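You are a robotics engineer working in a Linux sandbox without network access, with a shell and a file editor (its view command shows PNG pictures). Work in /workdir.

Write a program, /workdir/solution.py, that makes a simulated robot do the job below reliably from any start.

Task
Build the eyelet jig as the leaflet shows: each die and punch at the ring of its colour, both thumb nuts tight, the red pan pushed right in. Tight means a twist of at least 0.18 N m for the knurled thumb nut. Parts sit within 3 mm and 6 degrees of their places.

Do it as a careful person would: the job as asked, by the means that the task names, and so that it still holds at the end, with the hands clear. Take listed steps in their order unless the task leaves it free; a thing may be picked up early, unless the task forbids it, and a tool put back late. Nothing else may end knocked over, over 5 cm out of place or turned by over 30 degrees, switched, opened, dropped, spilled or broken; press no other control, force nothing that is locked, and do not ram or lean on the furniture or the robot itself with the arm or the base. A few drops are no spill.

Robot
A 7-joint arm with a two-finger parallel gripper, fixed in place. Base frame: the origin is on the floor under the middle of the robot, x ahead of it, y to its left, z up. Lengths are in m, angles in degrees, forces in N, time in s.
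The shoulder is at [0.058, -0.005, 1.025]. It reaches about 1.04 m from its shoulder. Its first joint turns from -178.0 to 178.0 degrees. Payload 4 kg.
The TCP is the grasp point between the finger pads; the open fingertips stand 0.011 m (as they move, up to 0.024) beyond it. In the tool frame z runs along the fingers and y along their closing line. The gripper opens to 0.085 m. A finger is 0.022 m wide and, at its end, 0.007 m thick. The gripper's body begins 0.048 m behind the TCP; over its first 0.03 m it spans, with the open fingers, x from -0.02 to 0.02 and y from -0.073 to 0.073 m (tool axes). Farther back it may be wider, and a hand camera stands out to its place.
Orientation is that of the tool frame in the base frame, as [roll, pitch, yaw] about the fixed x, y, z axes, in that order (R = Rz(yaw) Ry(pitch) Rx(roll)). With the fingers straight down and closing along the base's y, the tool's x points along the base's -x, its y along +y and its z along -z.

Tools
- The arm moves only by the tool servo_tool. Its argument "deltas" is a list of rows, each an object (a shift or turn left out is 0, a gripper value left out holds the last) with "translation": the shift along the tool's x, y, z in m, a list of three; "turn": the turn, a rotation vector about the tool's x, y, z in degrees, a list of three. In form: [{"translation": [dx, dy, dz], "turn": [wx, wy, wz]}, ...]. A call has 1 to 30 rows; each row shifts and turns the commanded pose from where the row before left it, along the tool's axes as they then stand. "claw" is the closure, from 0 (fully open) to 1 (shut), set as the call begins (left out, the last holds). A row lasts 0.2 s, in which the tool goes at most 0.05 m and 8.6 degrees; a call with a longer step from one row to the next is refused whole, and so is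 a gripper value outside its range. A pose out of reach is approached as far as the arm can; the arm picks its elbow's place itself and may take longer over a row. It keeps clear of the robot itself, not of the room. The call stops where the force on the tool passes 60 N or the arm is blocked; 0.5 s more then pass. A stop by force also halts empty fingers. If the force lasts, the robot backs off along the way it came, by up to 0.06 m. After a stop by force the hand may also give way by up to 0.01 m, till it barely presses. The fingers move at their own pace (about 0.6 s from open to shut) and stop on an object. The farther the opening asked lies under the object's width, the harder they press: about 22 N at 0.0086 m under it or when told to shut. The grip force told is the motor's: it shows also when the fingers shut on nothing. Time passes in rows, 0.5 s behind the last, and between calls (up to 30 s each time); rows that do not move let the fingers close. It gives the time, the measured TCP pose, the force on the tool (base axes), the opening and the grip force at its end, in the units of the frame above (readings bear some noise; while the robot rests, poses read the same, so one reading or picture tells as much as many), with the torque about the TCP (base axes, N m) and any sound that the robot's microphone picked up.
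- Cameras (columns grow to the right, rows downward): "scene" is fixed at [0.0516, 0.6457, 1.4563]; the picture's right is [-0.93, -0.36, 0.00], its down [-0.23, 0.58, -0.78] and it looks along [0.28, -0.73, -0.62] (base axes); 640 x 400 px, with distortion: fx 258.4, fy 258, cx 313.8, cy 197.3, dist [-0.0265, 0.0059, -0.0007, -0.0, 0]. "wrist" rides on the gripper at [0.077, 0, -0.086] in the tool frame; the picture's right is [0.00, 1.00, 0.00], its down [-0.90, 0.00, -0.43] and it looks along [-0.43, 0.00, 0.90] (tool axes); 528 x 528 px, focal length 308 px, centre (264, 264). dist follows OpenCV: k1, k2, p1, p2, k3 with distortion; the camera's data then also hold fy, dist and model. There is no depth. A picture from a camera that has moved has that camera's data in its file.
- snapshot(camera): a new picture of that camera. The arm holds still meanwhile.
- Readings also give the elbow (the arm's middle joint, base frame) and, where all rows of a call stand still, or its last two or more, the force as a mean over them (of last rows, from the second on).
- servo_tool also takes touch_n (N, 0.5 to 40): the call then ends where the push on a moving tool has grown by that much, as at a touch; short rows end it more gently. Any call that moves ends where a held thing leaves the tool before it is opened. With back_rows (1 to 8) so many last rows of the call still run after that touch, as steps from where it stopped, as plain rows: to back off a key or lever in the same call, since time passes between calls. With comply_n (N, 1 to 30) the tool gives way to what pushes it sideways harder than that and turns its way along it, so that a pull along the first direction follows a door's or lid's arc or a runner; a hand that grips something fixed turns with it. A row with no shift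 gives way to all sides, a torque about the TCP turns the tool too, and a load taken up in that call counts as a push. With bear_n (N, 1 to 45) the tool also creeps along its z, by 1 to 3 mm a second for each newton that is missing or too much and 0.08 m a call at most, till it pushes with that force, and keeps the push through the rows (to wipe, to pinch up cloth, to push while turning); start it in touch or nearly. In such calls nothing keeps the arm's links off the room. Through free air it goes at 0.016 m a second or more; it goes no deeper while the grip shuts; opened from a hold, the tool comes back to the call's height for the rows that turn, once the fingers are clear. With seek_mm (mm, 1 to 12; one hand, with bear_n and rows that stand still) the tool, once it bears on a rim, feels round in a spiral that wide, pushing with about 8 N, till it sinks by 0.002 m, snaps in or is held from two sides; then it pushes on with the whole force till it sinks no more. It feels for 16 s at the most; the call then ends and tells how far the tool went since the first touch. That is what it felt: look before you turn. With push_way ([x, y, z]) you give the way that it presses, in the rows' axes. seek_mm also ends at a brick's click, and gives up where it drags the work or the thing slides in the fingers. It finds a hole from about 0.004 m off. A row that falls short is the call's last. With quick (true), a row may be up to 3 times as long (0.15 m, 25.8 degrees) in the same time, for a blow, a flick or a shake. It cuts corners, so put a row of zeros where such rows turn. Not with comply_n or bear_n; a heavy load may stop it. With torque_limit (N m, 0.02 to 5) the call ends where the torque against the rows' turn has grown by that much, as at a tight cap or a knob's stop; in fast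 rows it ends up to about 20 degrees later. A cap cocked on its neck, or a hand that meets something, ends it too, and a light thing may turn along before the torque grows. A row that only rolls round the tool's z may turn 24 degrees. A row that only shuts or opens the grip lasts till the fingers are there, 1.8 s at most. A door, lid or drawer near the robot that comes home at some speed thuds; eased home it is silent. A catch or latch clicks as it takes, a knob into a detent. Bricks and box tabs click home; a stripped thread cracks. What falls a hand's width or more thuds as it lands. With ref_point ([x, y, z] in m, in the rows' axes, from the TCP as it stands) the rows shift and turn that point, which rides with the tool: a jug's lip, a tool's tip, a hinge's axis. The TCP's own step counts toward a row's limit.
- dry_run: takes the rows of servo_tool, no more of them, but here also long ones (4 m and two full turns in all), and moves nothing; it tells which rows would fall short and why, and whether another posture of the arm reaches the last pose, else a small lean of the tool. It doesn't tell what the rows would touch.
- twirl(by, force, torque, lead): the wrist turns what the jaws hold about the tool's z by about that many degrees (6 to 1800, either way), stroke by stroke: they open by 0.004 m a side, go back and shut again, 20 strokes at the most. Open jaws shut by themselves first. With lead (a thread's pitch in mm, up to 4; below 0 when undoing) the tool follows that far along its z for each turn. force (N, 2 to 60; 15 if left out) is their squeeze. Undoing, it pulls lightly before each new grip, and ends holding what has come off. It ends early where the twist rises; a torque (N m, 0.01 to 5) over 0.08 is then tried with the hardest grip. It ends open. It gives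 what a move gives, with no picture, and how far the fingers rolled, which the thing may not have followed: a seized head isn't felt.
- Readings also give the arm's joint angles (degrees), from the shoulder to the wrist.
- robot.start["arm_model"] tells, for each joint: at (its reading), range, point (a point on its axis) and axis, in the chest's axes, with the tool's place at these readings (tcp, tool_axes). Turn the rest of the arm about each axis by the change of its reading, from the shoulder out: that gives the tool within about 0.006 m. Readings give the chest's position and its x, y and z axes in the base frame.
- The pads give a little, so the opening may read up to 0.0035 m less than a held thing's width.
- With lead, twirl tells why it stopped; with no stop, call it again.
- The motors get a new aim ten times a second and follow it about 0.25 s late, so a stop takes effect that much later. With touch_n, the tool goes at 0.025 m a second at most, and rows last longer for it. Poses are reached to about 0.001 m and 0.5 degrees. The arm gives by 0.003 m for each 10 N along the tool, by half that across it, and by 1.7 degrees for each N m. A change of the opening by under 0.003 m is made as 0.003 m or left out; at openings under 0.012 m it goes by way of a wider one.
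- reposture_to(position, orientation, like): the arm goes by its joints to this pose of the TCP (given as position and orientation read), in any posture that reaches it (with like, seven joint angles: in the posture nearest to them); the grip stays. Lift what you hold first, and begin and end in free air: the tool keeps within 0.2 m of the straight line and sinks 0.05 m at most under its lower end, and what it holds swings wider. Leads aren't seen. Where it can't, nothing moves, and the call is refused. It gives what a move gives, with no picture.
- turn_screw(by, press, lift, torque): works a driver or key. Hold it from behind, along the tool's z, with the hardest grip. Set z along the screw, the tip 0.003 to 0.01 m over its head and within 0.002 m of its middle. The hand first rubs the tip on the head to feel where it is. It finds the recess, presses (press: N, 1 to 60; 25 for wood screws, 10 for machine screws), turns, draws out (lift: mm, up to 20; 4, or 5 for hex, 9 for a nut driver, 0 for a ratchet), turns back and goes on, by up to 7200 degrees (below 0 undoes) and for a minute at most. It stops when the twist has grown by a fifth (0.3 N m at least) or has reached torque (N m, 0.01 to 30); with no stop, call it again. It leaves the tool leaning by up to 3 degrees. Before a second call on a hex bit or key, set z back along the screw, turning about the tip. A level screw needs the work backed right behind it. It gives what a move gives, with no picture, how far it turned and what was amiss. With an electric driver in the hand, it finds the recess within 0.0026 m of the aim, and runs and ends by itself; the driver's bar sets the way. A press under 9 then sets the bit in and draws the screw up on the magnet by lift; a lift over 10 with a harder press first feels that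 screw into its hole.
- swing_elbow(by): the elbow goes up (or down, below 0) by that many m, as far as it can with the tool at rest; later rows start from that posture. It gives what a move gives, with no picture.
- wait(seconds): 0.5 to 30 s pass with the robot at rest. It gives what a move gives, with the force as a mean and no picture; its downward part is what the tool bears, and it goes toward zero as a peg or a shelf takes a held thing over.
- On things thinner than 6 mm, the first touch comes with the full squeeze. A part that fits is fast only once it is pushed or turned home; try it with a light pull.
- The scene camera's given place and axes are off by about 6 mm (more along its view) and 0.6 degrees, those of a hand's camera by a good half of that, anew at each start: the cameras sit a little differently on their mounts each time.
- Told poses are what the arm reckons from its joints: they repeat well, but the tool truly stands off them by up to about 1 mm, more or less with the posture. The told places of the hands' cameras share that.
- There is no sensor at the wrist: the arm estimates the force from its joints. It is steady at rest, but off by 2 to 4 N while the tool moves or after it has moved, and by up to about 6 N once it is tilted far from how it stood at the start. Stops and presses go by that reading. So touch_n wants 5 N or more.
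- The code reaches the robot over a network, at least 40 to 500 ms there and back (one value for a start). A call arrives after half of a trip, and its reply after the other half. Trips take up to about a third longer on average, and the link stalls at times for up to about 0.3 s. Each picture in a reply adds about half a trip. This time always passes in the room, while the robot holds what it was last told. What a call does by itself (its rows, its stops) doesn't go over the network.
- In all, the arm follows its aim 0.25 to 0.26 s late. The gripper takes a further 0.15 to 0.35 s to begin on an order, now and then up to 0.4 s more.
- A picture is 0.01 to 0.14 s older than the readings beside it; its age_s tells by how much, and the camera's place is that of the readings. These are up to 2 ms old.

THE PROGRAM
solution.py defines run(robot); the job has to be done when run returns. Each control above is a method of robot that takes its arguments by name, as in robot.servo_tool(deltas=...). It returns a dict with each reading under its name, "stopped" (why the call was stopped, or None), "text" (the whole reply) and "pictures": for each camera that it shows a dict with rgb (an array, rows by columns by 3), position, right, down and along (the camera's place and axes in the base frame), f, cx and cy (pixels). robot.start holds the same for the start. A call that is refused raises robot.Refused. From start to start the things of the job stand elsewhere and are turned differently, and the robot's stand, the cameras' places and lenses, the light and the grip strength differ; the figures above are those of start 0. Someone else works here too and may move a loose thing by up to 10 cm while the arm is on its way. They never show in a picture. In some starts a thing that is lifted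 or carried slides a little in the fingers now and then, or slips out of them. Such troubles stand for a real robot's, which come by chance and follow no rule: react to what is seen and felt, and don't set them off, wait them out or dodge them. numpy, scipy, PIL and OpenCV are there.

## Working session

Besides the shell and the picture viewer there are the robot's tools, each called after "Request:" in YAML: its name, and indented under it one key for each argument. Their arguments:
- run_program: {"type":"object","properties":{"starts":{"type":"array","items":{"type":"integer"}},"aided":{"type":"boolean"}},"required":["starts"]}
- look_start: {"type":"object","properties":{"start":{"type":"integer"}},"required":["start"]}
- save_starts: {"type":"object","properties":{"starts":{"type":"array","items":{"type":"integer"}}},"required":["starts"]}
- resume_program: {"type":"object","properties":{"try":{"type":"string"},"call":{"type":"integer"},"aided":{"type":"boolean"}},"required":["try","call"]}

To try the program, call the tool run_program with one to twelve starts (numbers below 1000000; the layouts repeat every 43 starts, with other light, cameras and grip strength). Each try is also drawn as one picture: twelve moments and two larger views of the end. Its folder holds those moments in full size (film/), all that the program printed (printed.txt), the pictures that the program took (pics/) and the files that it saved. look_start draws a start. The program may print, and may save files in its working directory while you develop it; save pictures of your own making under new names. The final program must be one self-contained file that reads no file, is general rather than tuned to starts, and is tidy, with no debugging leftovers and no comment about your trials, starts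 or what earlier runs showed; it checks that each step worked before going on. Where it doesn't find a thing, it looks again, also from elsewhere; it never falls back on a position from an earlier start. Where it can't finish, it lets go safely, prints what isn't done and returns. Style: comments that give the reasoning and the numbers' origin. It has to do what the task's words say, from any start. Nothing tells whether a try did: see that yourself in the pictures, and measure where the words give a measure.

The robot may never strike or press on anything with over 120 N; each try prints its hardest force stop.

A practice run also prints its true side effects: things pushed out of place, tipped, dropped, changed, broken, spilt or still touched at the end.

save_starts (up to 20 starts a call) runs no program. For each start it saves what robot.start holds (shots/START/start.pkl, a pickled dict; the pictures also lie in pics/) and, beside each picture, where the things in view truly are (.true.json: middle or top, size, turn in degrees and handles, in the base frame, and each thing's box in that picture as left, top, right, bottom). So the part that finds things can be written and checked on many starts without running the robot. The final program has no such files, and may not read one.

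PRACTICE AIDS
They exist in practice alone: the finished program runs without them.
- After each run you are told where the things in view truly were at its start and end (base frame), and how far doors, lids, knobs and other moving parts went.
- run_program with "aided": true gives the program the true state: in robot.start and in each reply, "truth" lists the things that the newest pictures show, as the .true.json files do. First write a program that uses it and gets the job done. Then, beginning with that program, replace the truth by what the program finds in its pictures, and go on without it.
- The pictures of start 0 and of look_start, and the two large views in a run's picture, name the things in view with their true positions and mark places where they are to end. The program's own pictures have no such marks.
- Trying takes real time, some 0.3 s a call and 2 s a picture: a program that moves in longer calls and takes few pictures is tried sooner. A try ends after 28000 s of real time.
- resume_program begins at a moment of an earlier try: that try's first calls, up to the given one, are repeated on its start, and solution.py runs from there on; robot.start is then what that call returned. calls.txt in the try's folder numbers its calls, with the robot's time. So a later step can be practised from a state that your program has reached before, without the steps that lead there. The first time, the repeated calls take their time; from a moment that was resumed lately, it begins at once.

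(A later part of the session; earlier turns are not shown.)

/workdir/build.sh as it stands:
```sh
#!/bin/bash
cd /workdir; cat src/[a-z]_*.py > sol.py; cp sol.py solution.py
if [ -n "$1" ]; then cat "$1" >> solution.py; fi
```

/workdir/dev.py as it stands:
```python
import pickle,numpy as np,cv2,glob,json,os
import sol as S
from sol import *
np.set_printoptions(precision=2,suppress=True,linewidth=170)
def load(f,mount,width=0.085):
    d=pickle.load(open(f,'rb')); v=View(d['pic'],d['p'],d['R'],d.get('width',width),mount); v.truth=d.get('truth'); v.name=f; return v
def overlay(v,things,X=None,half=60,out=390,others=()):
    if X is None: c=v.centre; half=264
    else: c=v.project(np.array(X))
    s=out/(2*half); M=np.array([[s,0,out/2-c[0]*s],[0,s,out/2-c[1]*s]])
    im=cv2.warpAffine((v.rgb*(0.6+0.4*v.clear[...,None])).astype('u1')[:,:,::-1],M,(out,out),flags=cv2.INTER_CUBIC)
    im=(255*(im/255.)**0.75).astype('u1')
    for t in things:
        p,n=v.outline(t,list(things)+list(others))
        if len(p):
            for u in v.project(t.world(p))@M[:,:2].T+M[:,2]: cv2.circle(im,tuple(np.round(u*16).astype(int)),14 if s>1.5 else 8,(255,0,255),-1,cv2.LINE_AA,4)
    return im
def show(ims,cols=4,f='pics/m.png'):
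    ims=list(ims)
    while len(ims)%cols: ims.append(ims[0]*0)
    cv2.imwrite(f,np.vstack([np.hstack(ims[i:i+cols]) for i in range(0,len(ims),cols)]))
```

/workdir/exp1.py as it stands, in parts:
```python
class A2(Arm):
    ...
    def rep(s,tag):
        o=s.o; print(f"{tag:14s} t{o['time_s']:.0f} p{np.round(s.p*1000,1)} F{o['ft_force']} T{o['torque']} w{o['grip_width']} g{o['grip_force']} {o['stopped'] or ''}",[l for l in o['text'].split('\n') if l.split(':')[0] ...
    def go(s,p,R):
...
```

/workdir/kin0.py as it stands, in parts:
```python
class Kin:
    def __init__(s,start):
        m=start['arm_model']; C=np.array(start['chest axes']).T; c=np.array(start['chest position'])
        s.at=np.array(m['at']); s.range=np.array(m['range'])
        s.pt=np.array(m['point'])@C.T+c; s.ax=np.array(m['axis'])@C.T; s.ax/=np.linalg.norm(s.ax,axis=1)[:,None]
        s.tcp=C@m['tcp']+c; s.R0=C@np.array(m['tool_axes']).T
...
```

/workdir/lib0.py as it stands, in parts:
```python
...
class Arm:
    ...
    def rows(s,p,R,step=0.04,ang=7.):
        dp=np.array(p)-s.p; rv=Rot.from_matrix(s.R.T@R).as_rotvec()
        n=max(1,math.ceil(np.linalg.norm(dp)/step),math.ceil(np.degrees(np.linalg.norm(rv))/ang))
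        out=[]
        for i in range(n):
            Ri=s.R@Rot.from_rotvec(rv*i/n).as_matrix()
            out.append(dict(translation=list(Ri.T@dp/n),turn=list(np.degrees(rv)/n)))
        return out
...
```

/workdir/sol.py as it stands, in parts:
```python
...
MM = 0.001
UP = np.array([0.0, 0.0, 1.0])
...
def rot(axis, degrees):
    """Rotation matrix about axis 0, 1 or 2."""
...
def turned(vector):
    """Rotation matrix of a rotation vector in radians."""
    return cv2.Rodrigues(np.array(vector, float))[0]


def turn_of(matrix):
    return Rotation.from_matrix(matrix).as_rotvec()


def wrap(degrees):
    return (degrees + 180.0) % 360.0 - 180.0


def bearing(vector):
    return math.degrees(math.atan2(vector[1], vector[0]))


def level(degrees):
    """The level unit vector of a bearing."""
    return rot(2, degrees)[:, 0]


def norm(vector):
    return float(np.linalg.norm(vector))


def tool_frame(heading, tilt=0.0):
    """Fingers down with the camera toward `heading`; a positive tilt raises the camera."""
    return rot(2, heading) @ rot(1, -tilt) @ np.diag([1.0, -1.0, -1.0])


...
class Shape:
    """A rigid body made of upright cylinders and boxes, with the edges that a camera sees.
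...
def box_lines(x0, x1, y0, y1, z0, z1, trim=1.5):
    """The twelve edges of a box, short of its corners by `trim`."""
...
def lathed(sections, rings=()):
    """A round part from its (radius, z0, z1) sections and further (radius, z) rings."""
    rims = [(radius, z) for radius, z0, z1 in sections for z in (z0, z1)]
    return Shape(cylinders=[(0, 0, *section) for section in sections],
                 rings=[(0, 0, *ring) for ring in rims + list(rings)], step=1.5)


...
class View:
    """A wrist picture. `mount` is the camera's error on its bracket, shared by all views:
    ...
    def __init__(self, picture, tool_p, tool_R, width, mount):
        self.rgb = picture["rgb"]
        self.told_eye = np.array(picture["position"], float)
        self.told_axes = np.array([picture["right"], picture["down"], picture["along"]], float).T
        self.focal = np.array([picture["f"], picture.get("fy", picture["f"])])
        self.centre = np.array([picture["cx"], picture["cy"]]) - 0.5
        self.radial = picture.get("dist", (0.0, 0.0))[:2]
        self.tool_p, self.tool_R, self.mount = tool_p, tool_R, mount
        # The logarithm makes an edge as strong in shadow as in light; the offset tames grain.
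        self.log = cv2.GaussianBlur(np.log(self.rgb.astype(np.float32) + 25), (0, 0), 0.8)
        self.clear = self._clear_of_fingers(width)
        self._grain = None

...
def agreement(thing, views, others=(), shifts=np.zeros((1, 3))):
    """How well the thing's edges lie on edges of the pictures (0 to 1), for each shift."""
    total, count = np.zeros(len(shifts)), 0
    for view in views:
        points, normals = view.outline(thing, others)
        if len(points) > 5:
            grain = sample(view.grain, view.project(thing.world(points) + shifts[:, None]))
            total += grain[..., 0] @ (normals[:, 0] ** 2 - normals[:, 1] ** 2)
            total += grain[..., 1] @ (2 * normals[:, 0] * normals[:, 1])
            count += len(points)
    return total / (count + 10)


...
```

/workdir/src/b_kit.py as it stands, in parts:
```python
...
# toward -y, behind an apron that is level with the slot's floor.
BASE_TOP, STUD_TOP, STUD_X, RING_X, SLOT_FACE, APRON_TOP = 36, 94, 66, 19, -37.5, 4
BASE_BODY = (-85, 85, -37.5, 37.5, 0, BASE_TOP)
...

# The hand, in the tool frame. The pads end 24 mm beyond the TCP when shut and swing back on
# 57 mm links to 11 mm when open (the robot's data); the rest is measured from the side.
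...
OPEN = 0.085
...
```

View /workdir/pics/m.png

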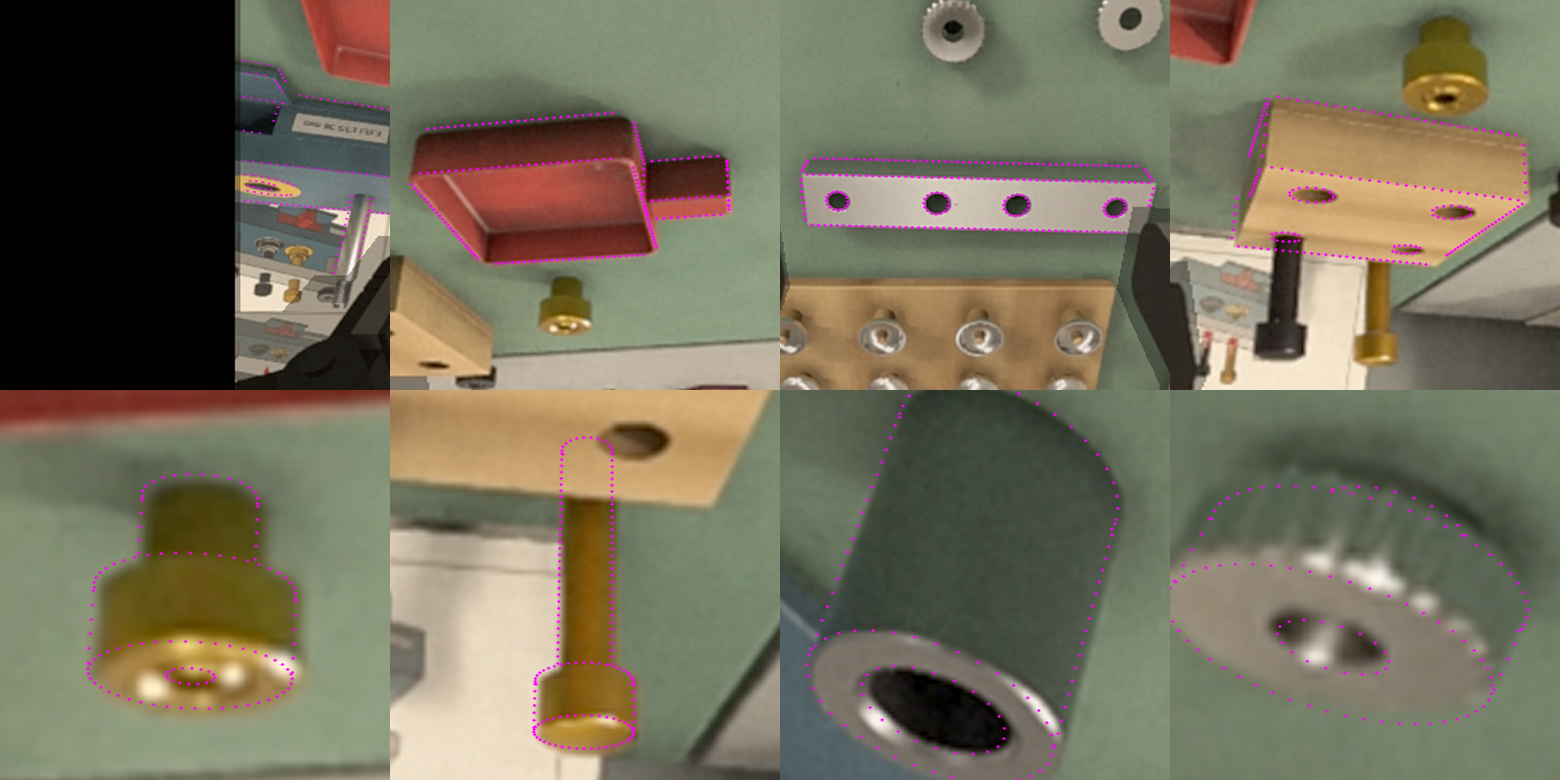

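```bash
cd /workdir
python3 - <<'E'
import re
s=open('src/b_kit.py').read()
a=s.index('BASE_TOP, STUD_TOP'); b=s.index('# The hand, in')
s=s[:a]+'''BASE_TOP, STUD_TOP, STUD_X, RING_X, SLOT_FACE, APRON_TOP = 36, 94, 66, 19, -37.5, 5
BASE_BODY = (-85, 85, -37.5, 37.5, 0, BASE_TOP)
APRON = (-34, 34, -62, -37.5, 0, APRON_TOP)
# The pan's origin is under the middle of its tray, its handle points toward -y.
TRAY = (-29, 29, -31, 31, 0, 14.5)
HANDLE = (-5.7, 5.7, -55.7, -31, 0, 14)
BRIDGE = (-82, 82, -14, 14, 0, 16)
BLOCK = (-44, 44, -46, 46, 0, 24)

SHAPES = {
    "base": Shape(
        cylinders=[(x, 0, *section) for x in (-STUD_X, STUD_X)
                   for section in ((4.7, BASE_TOP, 82), (3.1, 82, STUD_TOP))],
        boxes=[BASE_BODY, APRON],
        rings=[(x, 0, radius, BASE_TOP) for x in (-RING_X, RING_X) for radius in (16.6, 7.0)],
        lines=box_lines(*BASE_BODY) + box_lines(*APRON), step=3.0),
    "pan": Shape(
        boxes=[(-29, 29, -31, 31, 0, 2), (-29, -27, -31, 31, 0, 14.5), (27, 29, -31, 31, 0, 14.5),
               (-29, 29, -31, -29, 0, 14.5), (-29, 29, 29, 31, 0, 14.5), HANDLE],
        lines=box_lines(*TRAY, trim=4) + box_lines(*HANDLE)),
    "bridge": Shape(
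        boxes=[BRIDGE], lines=box_lines(*BRIDGE), step=3.0,
        rings=[(side * x, 0, radius, z) for side in (-1, 1) for z in (0, 16)
               for x, radius in ((STUD_X, 5.15), (RING_X, 6.0))]),
    "block": Shape(boxes=[BLOCK], lines=box_lines(*BLOCK), step=3.0),
    "die": lathed([(6.4, 0, 11), (10.8, 11, 20.7)], rings=[(2.6, 20.7)]),
    "punch": lathed([(5.4, 0, 52.5), (9.8, 52.5, 63.5)]),
    "spacer": lathed([(9.2, 0, 29.8)], rings=[(5.35, 0), (5.35, 29.8)]),
    "nut": lathed([(8, 0, 5), (12.7, 5, 14)], rings=[(4.3, 0), (4.3, 14)]),
}

'''+s[b:]
open('src/b_kit.py','w').write(s)
E
cat > src/e_arm.py <<'E'


# ---------------------------------------------------------------------------
# The arm
# ---------------------------------------------------------------------------

class Setback(Exception):
    """A step went otherwise than planned; the bench has to be looked at afresh."""


class Arm:
    """Moves in the base frame. `aim_p`, `aim_R` is the commanded pose, `p`, `R` the measured."""

    def __init__(self, robot):
        self.robot = robot
        start, model = robot.start, robot.start["arm_model"]
        points = np.array(model["point"] + [model["tcp"]]) @ np.array(start["chest axes"])
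        self.shoulder = points[1] + start["chest position"]
        self.upper, self.fore = norm(points[3] - points[1]), norm(points[5] - points[3])
        self.hand = norm(points[7] - points[5])
        self.limits = np.array(model["range"], float)
        self.mount = np.zeros(6)
        self.read(start)
        self.aim_p, self.aim_R = self.p, self.R

    def read(self, reply):
        self.reply = reply
        self.p = np.array(reply["position"], float)
        self.R = Rotation.from_euler("xyz", reply["orientation"], degrees=True).as_matrix()
        self.width = reply["grip_width"]
        return reply

    def azimuth(self, p):
        return bearing(p - self.shoulder)

    def joints(self, p, R):
        """Joint angles with the elbow straight up, or None; the small link offsets are left out."""
        wrist = p - R[:, 2] * self.hand - self.shoulder
        span, a, b = norm(wrist), self.upper, self.fore
        if not abs(a - b) < span < a + b:
            return None
        q1 = bearing(wrist)
        q2 = math.degrees(math.acos(wrist[2] / span)
                          - math.acos((a * a + span * span - b * b) / (2 * a * span)))
        q4 = 180 - math.degrees(math.acos((a * a + b * b - span * span) / (2 * a * b)))
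        m = (rot(2, q1) @ rot(1, q2 + q4)).T @ R @ rot(2, 180)
        q5, q7 = -bearing(m[:, 2]), -math.degrees(math.atan2(m[2, 1], -m[2, 0]))
        return np.array([q1, q2, 0.0, q4, q5, math.degrees(math.acos(min(m[2, 2], 1.0))), q7])

    def strain(self, p, R):
        """0 for an easy pose, growing toward the joints' ends; inf where it can't be used.

        A straight elbow (joint 4) and a straight wrist (joint 6) are singular, and joint 7 needs
        room for the elbow's wandering.
        """
        q = self.joints(p, R)
        if q is None:
            return np.inf
        room = np.array([q[3] - 13, self.limits[3, 1] - 4 - q[3], 130 - abs(q[4]), q[5] - 10,
                         self.limits[5, 1] - 5 - q[5], self.limits[6, 1] - 12 - abs(q[6])])
        return np.inf if room.min() < 0 else float((np.maximum(1 - room / 20, 0) ** 2).sum())

    def follow(self, poses, **options):
        """Servos through the poses, a row each. Returns why it stopped, or None."""
        for first in range(0, len(poses), 30):
            rows, p, R = [], self.aim_p, self.aim_R
            for next_p, next_R in poses[first:first + 30]:
                rows.append({"translation": (R.T @ (next_p - p)).tolist(),
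                             "turn": np.degrees(turn_of(R.T @ next_R)).tolist()})
                p, R = next_p, next_R
            reply = self.read(self.robot.servo_tool(deltas=rows, **options))
            stop = reply["stopped"] or ("out of reach" if "out of reach" in reply["text"] else None)
            if stop or "comply_n" in options or "bear_n" in options:
                self.aim_p, self.aim_R = self.p, self.R
            else:
                self.aim_p, self.aim_R = p, R
            if stop:
                return stop
        return None

    def line(self, p, R=None, step=0.03, **options):
        """A straight move of at most `step` a row. Returns why it stopped, or None."""
        R = self.aim_R if R is None else R
        shift, turn = p - self.aim_p, turn_of(R @ self.aim_R.T)
        count = max(1, math.ceil(norm(shift) / step), math.ceil(math.degrees(norm(turn)) / 6))
        return self.follow([(self.aim_p + shift * i / count, turned(turn * i / count) @ self.aim_R)
                            for i in range(1, count + 1)], **options)

    def trim(self):
        """Takes out what the joints' friction leaves between the aim and the measured pose."""
        for _ in range(3):
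            shift, turn = self.aim_p - self.p, turn_of(self.R.T @ self.aim_R)
            if norm(shift[:2]) < 0.4 * MM and abs(shift[2]) < 0.7 * MM and norm(turn) < 0.006:
                return
            if norm(shift) > 6 * MM or norm(turn) > 0.06:
                raise Setback("the arm does not reach its aim")
            self.read(self.robot.servo_tool(deltas=[{
                "translation": (self.R.T @ shift * 0.8).tolist(),
                "turn": (np.degrees(turn) * 0.8).tolist()}]))

    def sweep(self, p, R, start=None):
        """Poses from the aim to (p, R), turning the way round that joint 7 allows; or None."""
        def split(frame):
            axis = np.cross(-UP, frame[:, 2])
            lean = axis / max(norm(axis), 1e-9) * math.acos(np.clip(-frame[2, 2], -1, 1))
            return lean, bearing((turned(-lean) @ frame)[:, 0])

        p0, R0 = start or (self.aim_p, self.aim_R)
        (lean0, heading0), (lean1, heading1) = split(R0), split(R)
        short = wrap(heading1 - heading0)
        for swing in (short, short - math.copysign(360, short)):
            turn = abs(swing) + math.degrees(norm(lean1 - lean0))
            # Easing in and out peaks at pi/2 times the mean step: 44 mm and 8 degrees a row.
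            count = max(2, math.ceil(norm(p - p0) / 0.028), math.ceil(turn / 5))
            shares = (1 - np.cos(np.arange(count + 1) * np.pi / count)) / 2
            poses = [(p0 + (p - p0) * s, turned(lean0 + (lean1 - lean0) * s)
                      @ tool_frame(heading0 + swing * s)) for s in shares]
            angles = [self.joints(*pose) for pose in poses]
            if all(q is not None for q in angles):
                angles = np.array(angles)
                inside = (angles > self.limits[:, 0]) & (angles < self.limits[:, 1])
                if inside.all() and np.abs(np.diff(angles, axis=0)).max() < 40:
                    return poses[1:]
        return None

    def repose(self, p, R):
        """Goes by the joints to the pose, with the elbow up."""
        self.read(self.robot.reposture_to(
            position=p.tolist(), like=self.joints(p, R).tolist(),
            orientation=Rotation.from_matrix(R).as_euler("xyz", degrees=True).tolist()))
        self.aim_p, self.aim_R = p, R

    def grip(self, width):
        claw = float(np.clip(1 - width / OPEN, 0, 1))
        self.read(self.robot.servo_tool(deltas=[{}], claw=claw))
        return self.width

    def look(self):
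        reply = self.read(self.robot.snapshot(camera="wrist"))
        return View(reply["pictures"]["wrist"], self.p, self.R, self.width, self.mount)

    def gaze(self, target, swing, distance, lean=0.0, shift=(0.0, 0.0)):
        """A pose `distance` from the target that has it in view. The camera is `swing` degrees
        round from the far side; the hand leans toward the robot at least by `lean`."""
        azimuth = self.azimuth(target)
        for lean in np.arange(lean, 56, 5):
            R = rot(2, azimuth) @ rot(1, -lean) @ tool_frame(swing)
            p = target + R @ (shift[0], shift[1], -distance)
            if self.strain(p, R) < 0.6:
                return p, R
        return None
E
cat > x_data.py <<'E'
import pickle
def run(robot):
    a=Arm(robot); n=[0]
    def snap(tag):
        o=a.read(robot.snapshot(camera='wrist'))
        pickle.dump(dict(pic=o['pictures']['wrist'],truth=o.get('truth'),p=a.p,R=a.R,width=a.width),open(f'{tag}.pkl','wb'))
    def go(pose):
        path=a.sweep(*pose)
        if path is None: print('no sweep'); a.repose(*pose); return
        st=a.follow(path); q=a.reply['joint angles']
        print(len(path),st,np.round((a.p-pose[0])*1000,1),q,np.round(a.joints(*pose)))
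        if abs(q[2])>20: a.repose(*pose)
    a.line(np.r_[a.p[:2],1.08])
    sw=math.copysign(90,a.reply['joint angles'][6])
    a.repose(np.r_[(a.shoulder+level(10)*0.47)[:2],1.08],tool_frame(10+sw)); snap('W0')
    B=[t for t in a.reply['truth']+robot.start['truth'] if t['name']=='eyelet jig base'][0]
    c=np.array(B['centre'])+rot(2,B['yaw'])@[0,.0125,0]; c[2]=.776
    if abs(a.azimuth(c)-10)>25: go((np.r_[(a.shoulder+level(50)*0.47)[:2],1.08],tool_frame(50+sw))); snap('W1')
    s=np.sign(sw)
    for i,(swing,shift) in enumerate(((135,(-.03,.05)),(45,(0,-.04)),(-45,(-.03,.05)),(-135,(0,-.04)))):
        go(a.gaze(c,s*swing,0.14,shift=shift)); snap(f'C{i}')
    az=a.azimuth(c); top=c-[0,0,.036]
    for j,(swing,out,lean,ts) in enumerate(((-s*90,0.04,0,(-.26,-.13,0,.13,.26)),(s*90,-0.08,15,(.26,.13,0,-.13,-.26)))):
        for i,t in enumerate(ts):
            go(a.gaze(top+rot(2,az)@[out,t,0],swing,0.23,lean)); snap(f'S{j}{i}')
    R=tool_frame(B['yaw']+(0 if abs(wrap(B['yaw']-az))<150 else 180)); p=c+[0,0,.024]-level(az)*0.02
    go((p+[0,0,.07],R)); a.grip(0); a.line(p+[0,0,.01]); print(a.line(p-[0,0,.008],step=.002,touch_n=6)); print('touch',a.p)
    pickle.dump(a.p,open('touch.pk','wb')); a.line(p+[0,0,.07])
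E
./build.sh x_data.py
```

```text
(no output)
```

Request:
run_program:
  starts: [43,69,79]
  aided: true

```text
start 43: the program crashed; ended at 4 s after 3 calls; force stops 0; side effects: none; picture: runs/010_start43/film.png
truly, at the start (base frame, m): eyelet jig base middle [0.746, 0.188, 0.787], turned 96.0 degrees; slug pan middle [0.614, 0.289, 0.747], turned 6.0 degrees; brass die middle [0.689, 0.312, 0.75], turned 2.0 degrees; brass punch middle [0.774, 0.428, 0.778], turned -90.0 degrees; black die middle [0.609, 0.378, 0.75], turned -79.0 degrees; black punch middle [0.753, 0.35, 0.773], turned 171.0 degrees; guide bridge middle [0.579, 0.06, 0.748], turned 141.0 degrees; spacer tube middle [0.639, 0.21, 0.755], turned 133.0 degrees; spacer tube middle [0.692, 0.056, 0.755], turned 166.0 degrees; knurled thumb nut middle [0.741, -0.002, 0.747], turned 2.0 degrees; knurled thumb nut middle [0.625, -0.065, 0.747], turned 160.0 degrees; red collar template middle [0.496, 0.579, 0.752], turned -65.0 degrees
truly, at the end (base frame, m): eyelet jig base middle [0.746, 0.188, 0.787], turned 96.0 degrees; slug pan middle [0.614, 0.289, 0.747], turned 6.0 degrees; brass die middle [0.689, 0.312, 0.75], turned 2.0 degrees; brass punch middle [0.774, 0.428, 0.778], turned -90.0 degrees; black die middle [0.609, 0.378, 0.75], turned -79.0 degrees; black punch middle [0.753, 0.35, 0.773], turned 171.0 degrees; guide bridge middle [0.579, 0.06, 0.748], turned 141.0 degrees; spacer tube middle [0.639, 0.21, 0.755], turned 133.0 degrees; spacer tube middle [0.692, 0.056, 0.755], turned 166.0 degrees; knurled thumb nut middle [0.741, -0.002, 0.747], turned 2.0 degrees; knurled thumb nut middle [0.625, -0.065, 0.747], turned 160.0 degrees; tension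 disc middle [0.599, -0.13, 0.761], turned 90.0 degrees; tension disc middle [0.651, -0.13, 0.761], turned 90.0 degrees; tension disc middle [0.599, -0.18, 0.758], turned 90.0 degrees; tension disc middle [0.703, -0.13, 0.761], turned 90.0 degrees; tension disc middle [0.651, -0.18, 0.758], turned 90.0 degrees
Traceback (most recent call last):
  File "solution.py", line 609, in run
    a.repose(np.r_[(a.shoulder+level(10)*0.47)[:2],1.08],tool_frame(10+sw)); snap('W0')
                                                                             ~~~~^^^^^^
  File "solution.py", line 599, in snap
    o=a.read(robot.snapshot(camera='wrist'))
  File "solution.py", line 471, in read
    self.p = np.array(reply["position"], float)
                      ~~~~~^^^^^^^^^^^^
KeyError: 'position'

start 69: the program crashed; ended at 5 s after 3 calls; force stops 0; side effects: none; picture: runs/010_start69/film.png
truly, at the start (base frame, m): eyelet jig base middle [0.76, 0.0, 0.787], turned -90.0 degrees; slug pan middle [0.599, 0.075, 0.747], turned -30.0 degrees; brass die middle [0.693, 0.139, 0.75], turned 67.0 degrees; brass punch middle [0.891, 0.179, 0.773], turned 21.0 degrees; black die middle [0.692, 0.222, 0.763], turned -94.0 degrees; black punch middle [0.949, 0.15, 0.773], turned -155.0 degrees; guide bridge middle [0.643, -0.094, 0.748], turned -70.0 degrees; spacer tube middle [0.765, -0.131, 0.755], turned -13.0 degrees; spacer tube middle [0.658, -0.273, 0.755], turned -136.0 degrees; knurled thumb nut middle [0.613, -0.213, 0.747], turned 0.0 degrees; knurled thumb nut middle [0.685, -0.218, 0.747], turned -99.0 degrees; punch block middle [0.717, 0.196, 0.752], turned -94.0 degrees
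truly, at the end (base frame, m): eyelet jig base middle [0.76, 0.0, 0.787], turned -90.0 degrees; slug pan middle [0.599, 0.075, 0.747], turned -30.0 degrees; brass die middle [0.693, 0.139, 0.75], turned 67.0 degrees; brass punch middle [0.891, 0.179, 0.773], turned 21.0 degrees; black die middle [0.692, 0.222, 0.763], turned -94.0 degrees; guide bridge middle [0.643, -0.094, 0.748], turned -70.0 degrees; spacer tube middle [0.765, -0.131, 0.755], turned -13.0 degrees; spacer tube middle [0.658, -0.273, 0.755], turned -136.0 degrees; knurled thumb nut middle [0.613, -0.213, 0.747], turned 0.0 degrees; knurled thumb nut middle [0.685, -0.218, 0.747], turned -99.0 degrees; punch block middle [0.717, 0.196, 0.752], turned -94.0 degrees
Traceback (most recent call last):
  File "solution.py", line 609, in run
    a.repose(np.r_[(a.shoulder+level(10)*0.47)[:2],1.08],tool_frame(10+sw)); snap('W0')
                                                                             ~~~~^^^^^^
  File "solution.py", line 599, in snap
    o=a.read(robot.snapshot(camera='wrist'))
  File "solution.py", line 471, in read
    self.p = np.array(reply["position"], float)
                      ~~~~~^^^^^^^^^^^^
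KeyError: 'position'

start 79: the program crashed; ended at 6 s after 3 calls; force stops 0; side effects: none; picture: runs/010_start79/film.png
truly, at the start (base frame, m): eyelet jig base middle [0.325, 0.467, 0.787], turned -45.0 degrees; slug pan middle [0.172, 0.434, 0.747], turned 174.0 degrees; brass die middle [0.134, 0.529, 0.75], turned 101.0 degrees; brass punch middle [0.213, 0.687, 0.773], turned -61.0 degrees; black die middle [0.128, 0.625, 0.75], turned -156.0 degrees; black punch middle [0.28, 0.592, 0.773], turned -166.0 degrees; guide bridge middle [0.385, 0.325, 0.748], turned 57.0 degrees; spacer tube middle [0.538, 0.334, 0.755], turned 28.0 degrees; spacer tube middle [0.4, 0.505, 0.755], turned 152.0 degrees; knurled thumb nut middle [0.504, 0.276, 0.747], turned 43.0 degrees; knurled thumb nut middle [0.439, 0.271, 0.747], turned -70.0 degrees; punch block middle [0.192, 0.611, 0.752], turned -42.0 degrees; red collar template middle [-0.093, 0.583, 0.752], turned -20.0 degrees; large pocket template middle [-0.037, 0.641, 0.752], turned 55.0 degrees
truly, at the end (base frame, m): eyelet jig base middle [0.325, 0.467, 0.787], turned -45.0 degrees; slug pan middle [0.172, 0.434, 0.747], turned 174.0 degrees; brass die middle [0.134, 0.529, 0.75], turned 101.0 degrees; brass punch middle [0.213, 0.687, 0.773], turned -61.0 degrees; black die middle [0.128, 0.625, 0.75], turned -156.0 degrees; black punch middle [0.28, 0.592, 0.773], turned -166.0 degrees; guide bridge middle [0.385, 0.325, 0.748], turned 57.0 degrees; spacer tube middle [0.538, 0.334, 0.755], turned 28.0 degrees; spacer tube middle [0.4, 0.505, 0.755], turned 152.0 degrees; knurled thumb nut middle [0.504, 0.276, 0.747], turned 43.0 degrees; knurled thumb nut middle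 [0.439, 0.271, 0.747], turned -70.0 degrees; tension disc middle [0.515, 0.119, 0.758], turned 135.0 degrees; tension disc middle [0.552, 0.156, 0.758], turned 135.0 degrees; tension disc middle [0.48, 0.155, 0.761], turned 135.0 degrees; tension disc middle [0.517, 0.192, 0.761], turned 135.0 degrees; tension disc middle [0.589, 0.193, 0.758], turned 135.0 degrees
Traceback (most recent call last):
  File "solution.py", line 609, in run
    a.repose(np.r_[(a.shoulder+level(10)*0.47)[:2],1.08],tool_frame(10+sw)); snap('W0')
                                                                             ~~~~^^^^^^
  File "solution.py", line 599, in snap
    o=a.read(robot.snapshot(camera='wrist'))
  File "solution.py", line 471, in read
    self.p = np.array(reply["position"], float)
                      ~~~~~^^^^^^^^^^^^
KeyError: 'position'
```

```bash
cd /workdir; python3 - <<'E'
s=open('src/e_arm.py').read()
s=s.replace('''        reply = self.read(self.robot.snapshot(camera="wrist"))
        return View(reply["pictures"]["wrist"], self.p, self.R, self.width, self.mount)''','''        picture = self.robot.snapshot(camera="wrist")["pictures"]["wrist"]
        return View(picture, self.p, self.R, self.width, self.mount)''')
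open('src/e_arm.py','w').write(s)
s=open('x_data.py').read()
s=s.replace("o=a.read(robot.snapshot(camera='wrist'))","o=robot.snapshot(camera='wrist'); n.extend(o['truth'])").replace("n=[0]","n=[]").replace("a.reply['truth']+robot","n+robot")
open('x_data.py','w').write(s)
E
./build.sh x_data.py
```

```text
(no output)
```

Request:
run_program:
  starts: [43,69,79]
  aided: true

```text
start 43: the program ran to its end; ended at 64 s after 39 calls; force stops 0; side effects: none; picture: runs/011_start43/film.png
truly, at the start (base frame, m): eyelet jig base middle [0.746, 0.188, 0.787], turned 96.0 degrees; slug pan middle [0.614, 0.289, 0.747], turned 6.0 degrees; brass die middle [0.689, 0.312, 0.75], turned 2.0 degrees; brass punch middle [0.774, 0.428, 0.778], turned -90.0 degrees; black die middle [0.609, 0.378, 0.75], turned -79.0 degrees; black punch middle [0.753, 0.35, 0.773], turned 171.0 degrees; guide bridge middle [0.579, 0.06, 0.748], turned 141.0 degrees; spacer tube middle [0.639, 0.21, 0.755], turned 133.0 degrees; spacer tube middle [0.692, 0.056, 0.755], turned 166.0 degrees; knurled thumb nut middle [0.741, -0.002, 0.747], turned 2.0 degrees; knurled thumb nut middle [0.625, -0.065, 0.747], turned 160.0 degrees; red collar template middle [0.496, 0.579, 0.752], turned -65.0 degrees
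truly, at the end (base frame, m): eyelet jig base middle [0.746, 0.188, 0.787], turned 96.0 degrees; slug pan middle [0.614, 0.289, 0.747], turned 6.0 degrees; brass die middle [0.689, 0.312, 0.75], turned 2.0 degrees; brass punch middle [0.774, 0.428, 0.778], turned -90.0 degrees; black die middle [0.609, 0.378, 0.75], turned -79.0 degrees; black punch middle [0.753, 0.35, 0.773], turned 171.0 degrees; guide bridge middle [0.579, 0.06, 0.748], turned 141.0 degrees; spacer tube middle [0.639, 0.21, 0.755], turned 133.0 degrees; spacer tube middle [0.692, 0.056, 0.755], turned 166.0 degrees; knurled thumb nut middle [0.741, -0.002, 0.747], turned 2.0 degrees; knurled thumb nut middle [0.625, -0.065, 0.747], turned 160.0 degrees; eyelet jig leaflet middle [0.906, 0.2, 0.88], turned -90.0 degrees; punch block middle [0.748, 0.403, 0.752], turned -90.0 degrees; disc peg board middle [0.677, -0.155, 0.753], turned -90.0 degrees; tension disc middle [0.599, -0.18, 0.758], turned 90.0 degrees; cuff template middle [0.737, 0.58, 0.752], turned -82.0 degrees
13 None [-0.5  0.  -0.4] [14.0, 59.9, -10.8, 32.4, 10.2, 78.1, 130.8] [ 17.  59.   0.  34.   0.  77. 134.]
21 None [ 0.5  0.3 -0.4] [18.3, 58.2, 2.1, 35.7, -2.0, 86.1, 43.9] [18. 57.  0. 37. -0. 85. 43.]
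18 None [0.1 0.6 0.4] [21.2, 52.8, 19.7, 48.4, -16.0, 80.8, -35.4] [ 15.  52.   0.  49.  -0.  79. -44.]
19 None [ 0.4 -0.  -0.4] [19.3, 63.9, 32.4, 25.6, -29.5, 89.2, -125.1] [  13.   62.    0.   28.   -0.   85. -133.]
8 None [ 0.3 -0.3  0.5] [-5.3, 52.3, -3.9, 41.5, 3.3, 71.4, -91.1] [ -4.  51.   0.  44.   0.  70. -90.]
5 None [-0.1  0.4 -0. ] [4.2, 54.7, -4.4, 34.9, 3.8, 80.5, -91.0] [  6.  54.   0.  37.   0.  79. -90.]
5 None [-0.7  0.7  0.3] [13.7, 52.0, -5.4, 40.6, 4.5, 77.6, -91.6] [ 16.  51.   0.  42.   0.  77. -90.]
5 None [-0.9  0.3 -0.8] [23.7, 54.5, -6.1, 35.6, 5.2, 80.2, -91.3] [ 26.  54.   0.  37.  -0.  79. -90.]
5 None [-0.   0.4  0.2] [31.5, 51.9, -9.8, 43.1, 8.6, 70.4, -93.2] [ 35.  51.   0.  44.   0.  70. -90.]
37 None [-0.3 -0.1  0.5] [12.3, 43.3, -50.4, 75.5, 39.9, 62.4, 63.7] [39. 34.  0. 77. -0. 54. 90.]
5 None [ 0.2 -0.5  0. ] [28.4, 29.2, 2.3, 85.5, -2.0, 50.2, 92.2] [28. 29.  0. 86.  0. 50. 90.]
5 None [-0.5 -0.5 -0.1] [19.4, 27.5, 6.5, 88.3, -4.7, 49.3, 94.2] [16. 27.  0. 89. -0. 49. 90.]
5 None [-0.   0.1 -0.3] [10.1, 29.5, 10.6, 85.3, -7.6, 50.8, 96.5] [ 4. 29.  0. 86.  0. 50. 90.]
5 None [ 0.   0.  -0.5] [-0.3, 34.7, 12.6, 76.3, -9.5, 55.0, 97.2] [-7. 34.  0. 77. -0. 54. 90.]
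10 None [-0.   0.1 -0.5] [18.1, 60.8, 9.2, 38.7, -7.9, 80.8, 83.6] [16. 60.  0. 40. -0. 80. 80.]
stopped in row 9: the force on the tool changed by as much as was asked; the commanded pose now lies on the row's line, as far along as the tool got
touch [0.7139 0.1808 0.7997]

start 69: the program ran to its end; ended at 74 s after 41 calls; force stops 0; side effects: none; picture: runs/011_start69/film.png
truly, at the start (base frame, m): eyelet jig base middle [0.76, 0.0, 0.787], turned -90.0 degrees; slug pan middle [0.599, 0.075, 0.747], turned -30.0 degrees; brass die middle [0.693, 0.139, 0.75], turned 67.0 degrees; brass punch middle [0.891, 0.179, 0.773], turned 21.0 degrees; black die middle [0.692, 0.222, 0.763], turned -94.0 degrees; black punch middle [0.949, 0.15, 0.773], turned -155.0 degrees; guide bridge middle [0.643, -0.094, 0.748], turned -70.0 degrees; spacer tube middle [0.765, -0.131, 0.755], turned -13.0 degrees; spacer tube middle [0.658, -0.273, 0.755], turned -136.0 degrees; knurled thumb nut middle [0.613, -0.213, 0.747], turned 0.0 degrees; knurled thumb nut middle [0.685, -0.218, 0.747], turned -99.0 degrees; punch block middle [0.717, 0.196, 0.752], turned -94.0 degrees
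truly, at the end (base frame, m): eyelet jig base middle [0.76, 0.0, 0.787], turned -90.0 degrees; slug pan middle [0.599, 0.075, 0.747], turned -30.0 degrees; brass die middle [0.693, 0.139, 0.75], turned 67.0 degrees; black die middle [0.692, 0.222, 0.763], turned -94.0 degrees; guide bridge middle [0.643, -0.094, 0.748], turned -70.0 degrees; spacer tube middle [0.765, -0.131, 0.755], turned -13.0 degrees; spacer tube middle [0.658, -0.273, 0.755], turned -136.0 degrees; knurled thumb nut middle [0.613, -0.213, 0.747], turned 0.0 degrees; knurled thumb nut middle [0.685, -0.218, 0.747], turned -99.0 degrees; eyelet jig leaflet middle [0.948, -0.099, 0.88], turned -90.0 degrees; punch block middle [0.717, 0.196, 0.752], turned -94.0 degrees; tension disc middle [0.753, -0.33, 0.761], turned 90.0 degrees; tension disc middle [0.701, -0.33, 0.761], turned 90.0 degrees; tension disc middle [0.805, -0.33, 0.761], turned 90.0 degrees; tension disc middle [0.649, -0.33, 0.761], turned 90.0 degrees; disc peg board middle [0.727, -0.355, 0.753], turned -90.0 degrees
12 None [0.2 0.3 0.2] [-0.1, 64.0, -7.0, 22.9, 6.8, 83.4, 132.7] [  2.  64.   0.  22.   0.  84. 134.]
21 None [-0.5 -0.  -0.2] [3.0, 61.4, 3.4, 28.7, -3.0, 90.0, 44.1] [ 3. 63.  0. 26. -0. 91. 43.]
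18 None [ 0.3 -0.   0.5] [4.9, 55.3, 19.6, 42.9, -16.3, 83.7, -36.3] [ -1.  56.   0.  41.  -0.  83. -44.]
21 None [0.1 0.1 0.2] [7.4, 58.2, 33.6, 40.0, -30.4, 77.6, -121.0] [  -2.   57.    0.   39.   -0.   74. -132.]
8 None [-0.1 -0.6 -0.6] [-20.1, 55.1, -3.1, 36.0, 2.6, 74.1, -90.5] [-19.  55.   0.  36.   0.  74. -90.]
5 None [0.2 0.7 0.2] [-10.6, 58.2, -3.3, 27.4, 2.9, 84.4, -90.5] [ -9.  59.   0.  26.   0.  85. -90.]
5 None [-0.5  0.4  0.6] [-2.1, 55.2, -7.5, 34.0, 6.7, 81.0, -92.0] [  0.  56.   0.  33.  -0.  82. -90.]
5 None [-0.3  0.5 -0.3] [8.0, 58.2, -7.8, 27.9, 7.0, 84.3, -91.7] [ 10.  59.   0.  26.  -0.  85. -90.]
5 None [-0.1 -0.8  0.2] [16.4, 54.4, -8.6, 37.7, 7.5, 73.2, -92.6] [ 19.  55.   0.  36.   0.  74. -90.]
37 None [-0.2 -0.4  0.3] [-1.5, 44.1, -47.8, 72.5, 38.4, 63.1, 65.2] [23. 36.  0. 73.  0. 56. 90.]
5 None [ 0.2 -0.6  0. ] [13.0, 30.9, 2.8, 82.4, -2.3, 51.7, 92.2] [12. 31.  0. 82. -0. 52. 90.]
5 None [-0.8 -0.2  0. ] [4.0, 29.3, 6.9, 85.3, -5.2, 50.7, 94.7] [ 0. 30.  0. 84.  0. 51. 90.]
5 None [-0.2 -0.6 -0.5] [-6.4, 31.2, 9.2, 82.2, -6.9, 52.2, 96.1] [-11.  31.   0.  82.  -0.  52.  90.]
5 None [-0.4 -0.5 -0.3] [-15.5, 36.5, 13.0, 73.1, -10.2, 56.6, 97.7] [-22.  36.   0.  73.   0.  56.  90.]
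35 None [-1.  -0.7 -0.7] [9.2, 66.2, 41.5, 32.3, -37.6, 88.7, -78.2] [  0.  65.   0.  29.  -0.  86. -90.]
stopped in row 9: the force on the tool changed by as much as was asked; the commanded pose now lies on the row's line, as far along as the tool got
touch [ 7.525e-01 -1.000e-04  8.016e-01]

start 79: the program ran to its end; ended at 79 s after 46 calls; force stops 0; side effects: none; picture: runs/011_start79/film.png
truly, at the start (base frame, m): eyelet jig base middle [0.325, 0.467, 0.787], turned -45.0 degrees; slug pan middle [0.172, 0.434, 0.747], turned 174.0 degrees; brass die middle [0.134, 0.529, 0.75], turned 101.0 degrees; brass punch middle [0.213, 0.687, 0.773], turned -61.0 degrees; black die middle [0.128, 0.625, 0.75], turned -156.0 degrees; black punch middle [0.28, 0.592, 0.773], turned -166.0 degrees; guide bridge middle [0.385, 0.325, 0.748], turned 57.0 degrees; spacer tube middle [0.538, 0.334, 0.755], turned 28.0 degrees; spacer tube middle [0.4, 0.505, 0.755], turned 152.0 degrees; knurled thumb nut middle [0.504, 0.276, 0.747], turned 43.0 degrees; knurled thumb nut middle [0.439, 0.271, 0.747], turned -70.0 degrees; punch block middle [0.192, 0.611, 0.752], turned -42.0 degrees; red collar template middle [-0.093, 0.583, 0.752], turned -20.0 degrees; large pocket template middle [-0.037, 0.641, 0.752], turned 55.0 degrees
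truly, at the end (base frame, m): eyelet jig base middle [0.325, 0.467, 0.787], turned -45.0 degrees; slug pan middle [0.172, 0.434, 0.747], turned 174.0 degrees; brass die middle [0.134, 0.529, 0.75], turned 101.0 degrees; brass punch middle [0.213, 0.687, 0.773], turned -61.0 degrees; black die middle [0.128, 0.625, 0.75], turned -156.0 degrees; black punch middle [0.28, 0.592, 0.773], turned -166.0 degrees; guide bridge middle [0.385, 0.325, 0.748], turned 57.0 degrees; spacer tube middle [0.538, 0.334, 0.755], turned 28.0 degrees; spacer tube middle [0.4, 0.505, 0.755], turned 152.0 degrees; knurled thumb nut middle [0.504, 0.276, 0.747], turned 43.0 degrees; knurled thumb nut middle [0.439, 0.271, 0.747], turned -70.0 degrees; eyelet jig leaflet middle [0.459, 0.602, 0.88], turned -45.0 degrees; punch block middle [0.192, 0.611, 0.752], turned -42.0 degrees; tension disc middle [0.554, 0.228, 0.761], turned 135.0 degrees; tension disc middle [0.59, 0.265, 0.761], turned 135.0 degrees; tension disc middle [0.517, 0.192, 0.761], turned 135.0 degrees
12 None [-0.1  0.6  0.1] [38.5, 23.6, -17.9, 71.5, 7.4, 86.0, 84.3] [50. 22.  0. 73. -0. 85. 90.]
12 None [ 0.1 -0.1 -0.1] [49.8, 49.2, -26.8, 59.4, 20.6, 75.6, 122.4] [ 62.  46.   0.  61.  -0.  73. 134.]
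18 None [0.4 0.1 0.4] [74.3, 35.6, 19.1, 82.7, -12.3, 63.8, 52.5] [64. 35.  0. 83. -0. 63. 42.]
18 None [ 0.4 -0.3 -0.3] [84.1, 36.2, 42.6, 89.5, -26.2, 64.8, -20.0] [ 59.  31.   0.  89.  -0.  60. -43.]
18 None [-0.1  0.3 -0.7] [68.0, 43.4, 21.7, 68.4, -15.6, 71.2, -121.0] [  58.   42.    0.   69.   -0.   69. -132.]
9 None [ 0.6 -0.7 -0.4] [35.5, 52.2, -1.8, 38.6, 1.2, 89.3, -90.0] [ 37.  51.   0.  41.  -0.  88. -90.]
5 None [-0.  -0.   0.3] [45.9, 44.3, -4.0, 54.3, 2.7, 81.4, -91.3] [ 48.  44.   0.  56.  -0.  81. -90.]
5 None [-0.2 -0.1 -0.4] [56.3, 42.2, -8.4, 59.0, 5.9, 79.2, -93.0] [ 61.  41.   0.  60.  -0.  79. -90.]
5 None [-0.9 -0.2 -0.4] [68.1, 44.5, -10.6, 54.8, 7.6, 81.4, -94.0] [ 73.  44.   0.  56.  -0.  81. -90.]
5 None [-0.1  0.2 -0.8] [80.2, 52.0, -11.7, 39.9, 9.1, 88.9, -93.4] [ 84.  51.   0.  41.  -0.  88. -90.]
41 None [-0.3  0.3  0.2] [46.7, 30.8, -62.7, 102.4, 39.4, 53.0, 55.6] [ 90.  18.   0. 104.   0.  43.  90.]
5 None [0.  0.5 0.4] [74.7, 11.7, -0.2, 112.1, -0.7, 41.3, 91.9] [ 76.  12.   0. 113.  -0.  41.  90.]
5 None [ 0.4 -0.4  0. ] [63.7, 9.5, 5.2, 115.2, -2.4, 40.4, 93.5] [ 61.   9.   0. 115.  -0.  40.  90.]
5 None [ 0.  -0.3  0.2] [56.2, 12.0, 14.7, 112.1, -6.0, 41.6, 96.8] [ 45.  12.   0. 113.  -0.  41.  90.]
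5 None [-0.4 -0.3 -0.3] [46.4, 18.3, 20.5, 104.1, -10.6, 44.1, 100.3] [ 31.  18.   0. 104.  -0.  43.  90.]
37 None [-0.2  0.5 -0.8] [80.8, 42.5, 36.3, 85.1, -27.2, 61.1, -83.7] [  61.   39.    0.   85.   -0.   57. -106.]
stopped in row 10: the force on the tool changed by as much as was asked; the commanded pose now lies on the row's line, as far along as the tool got
touch [0.3239 0.4579 0.7999]
```

```bash
cd /workdir; sed -i "s/^        print(len(path),st.*$/        pass/; s/print(a.line(p-\[0,0,.008\],step=.002,touch_n=6)); print('touch',a.p)/a.line(p-[0,0,.008],step=.002,touch_n=6)/" x_data.py; ./build.sh x_data.py
```

```text
(no output)
```

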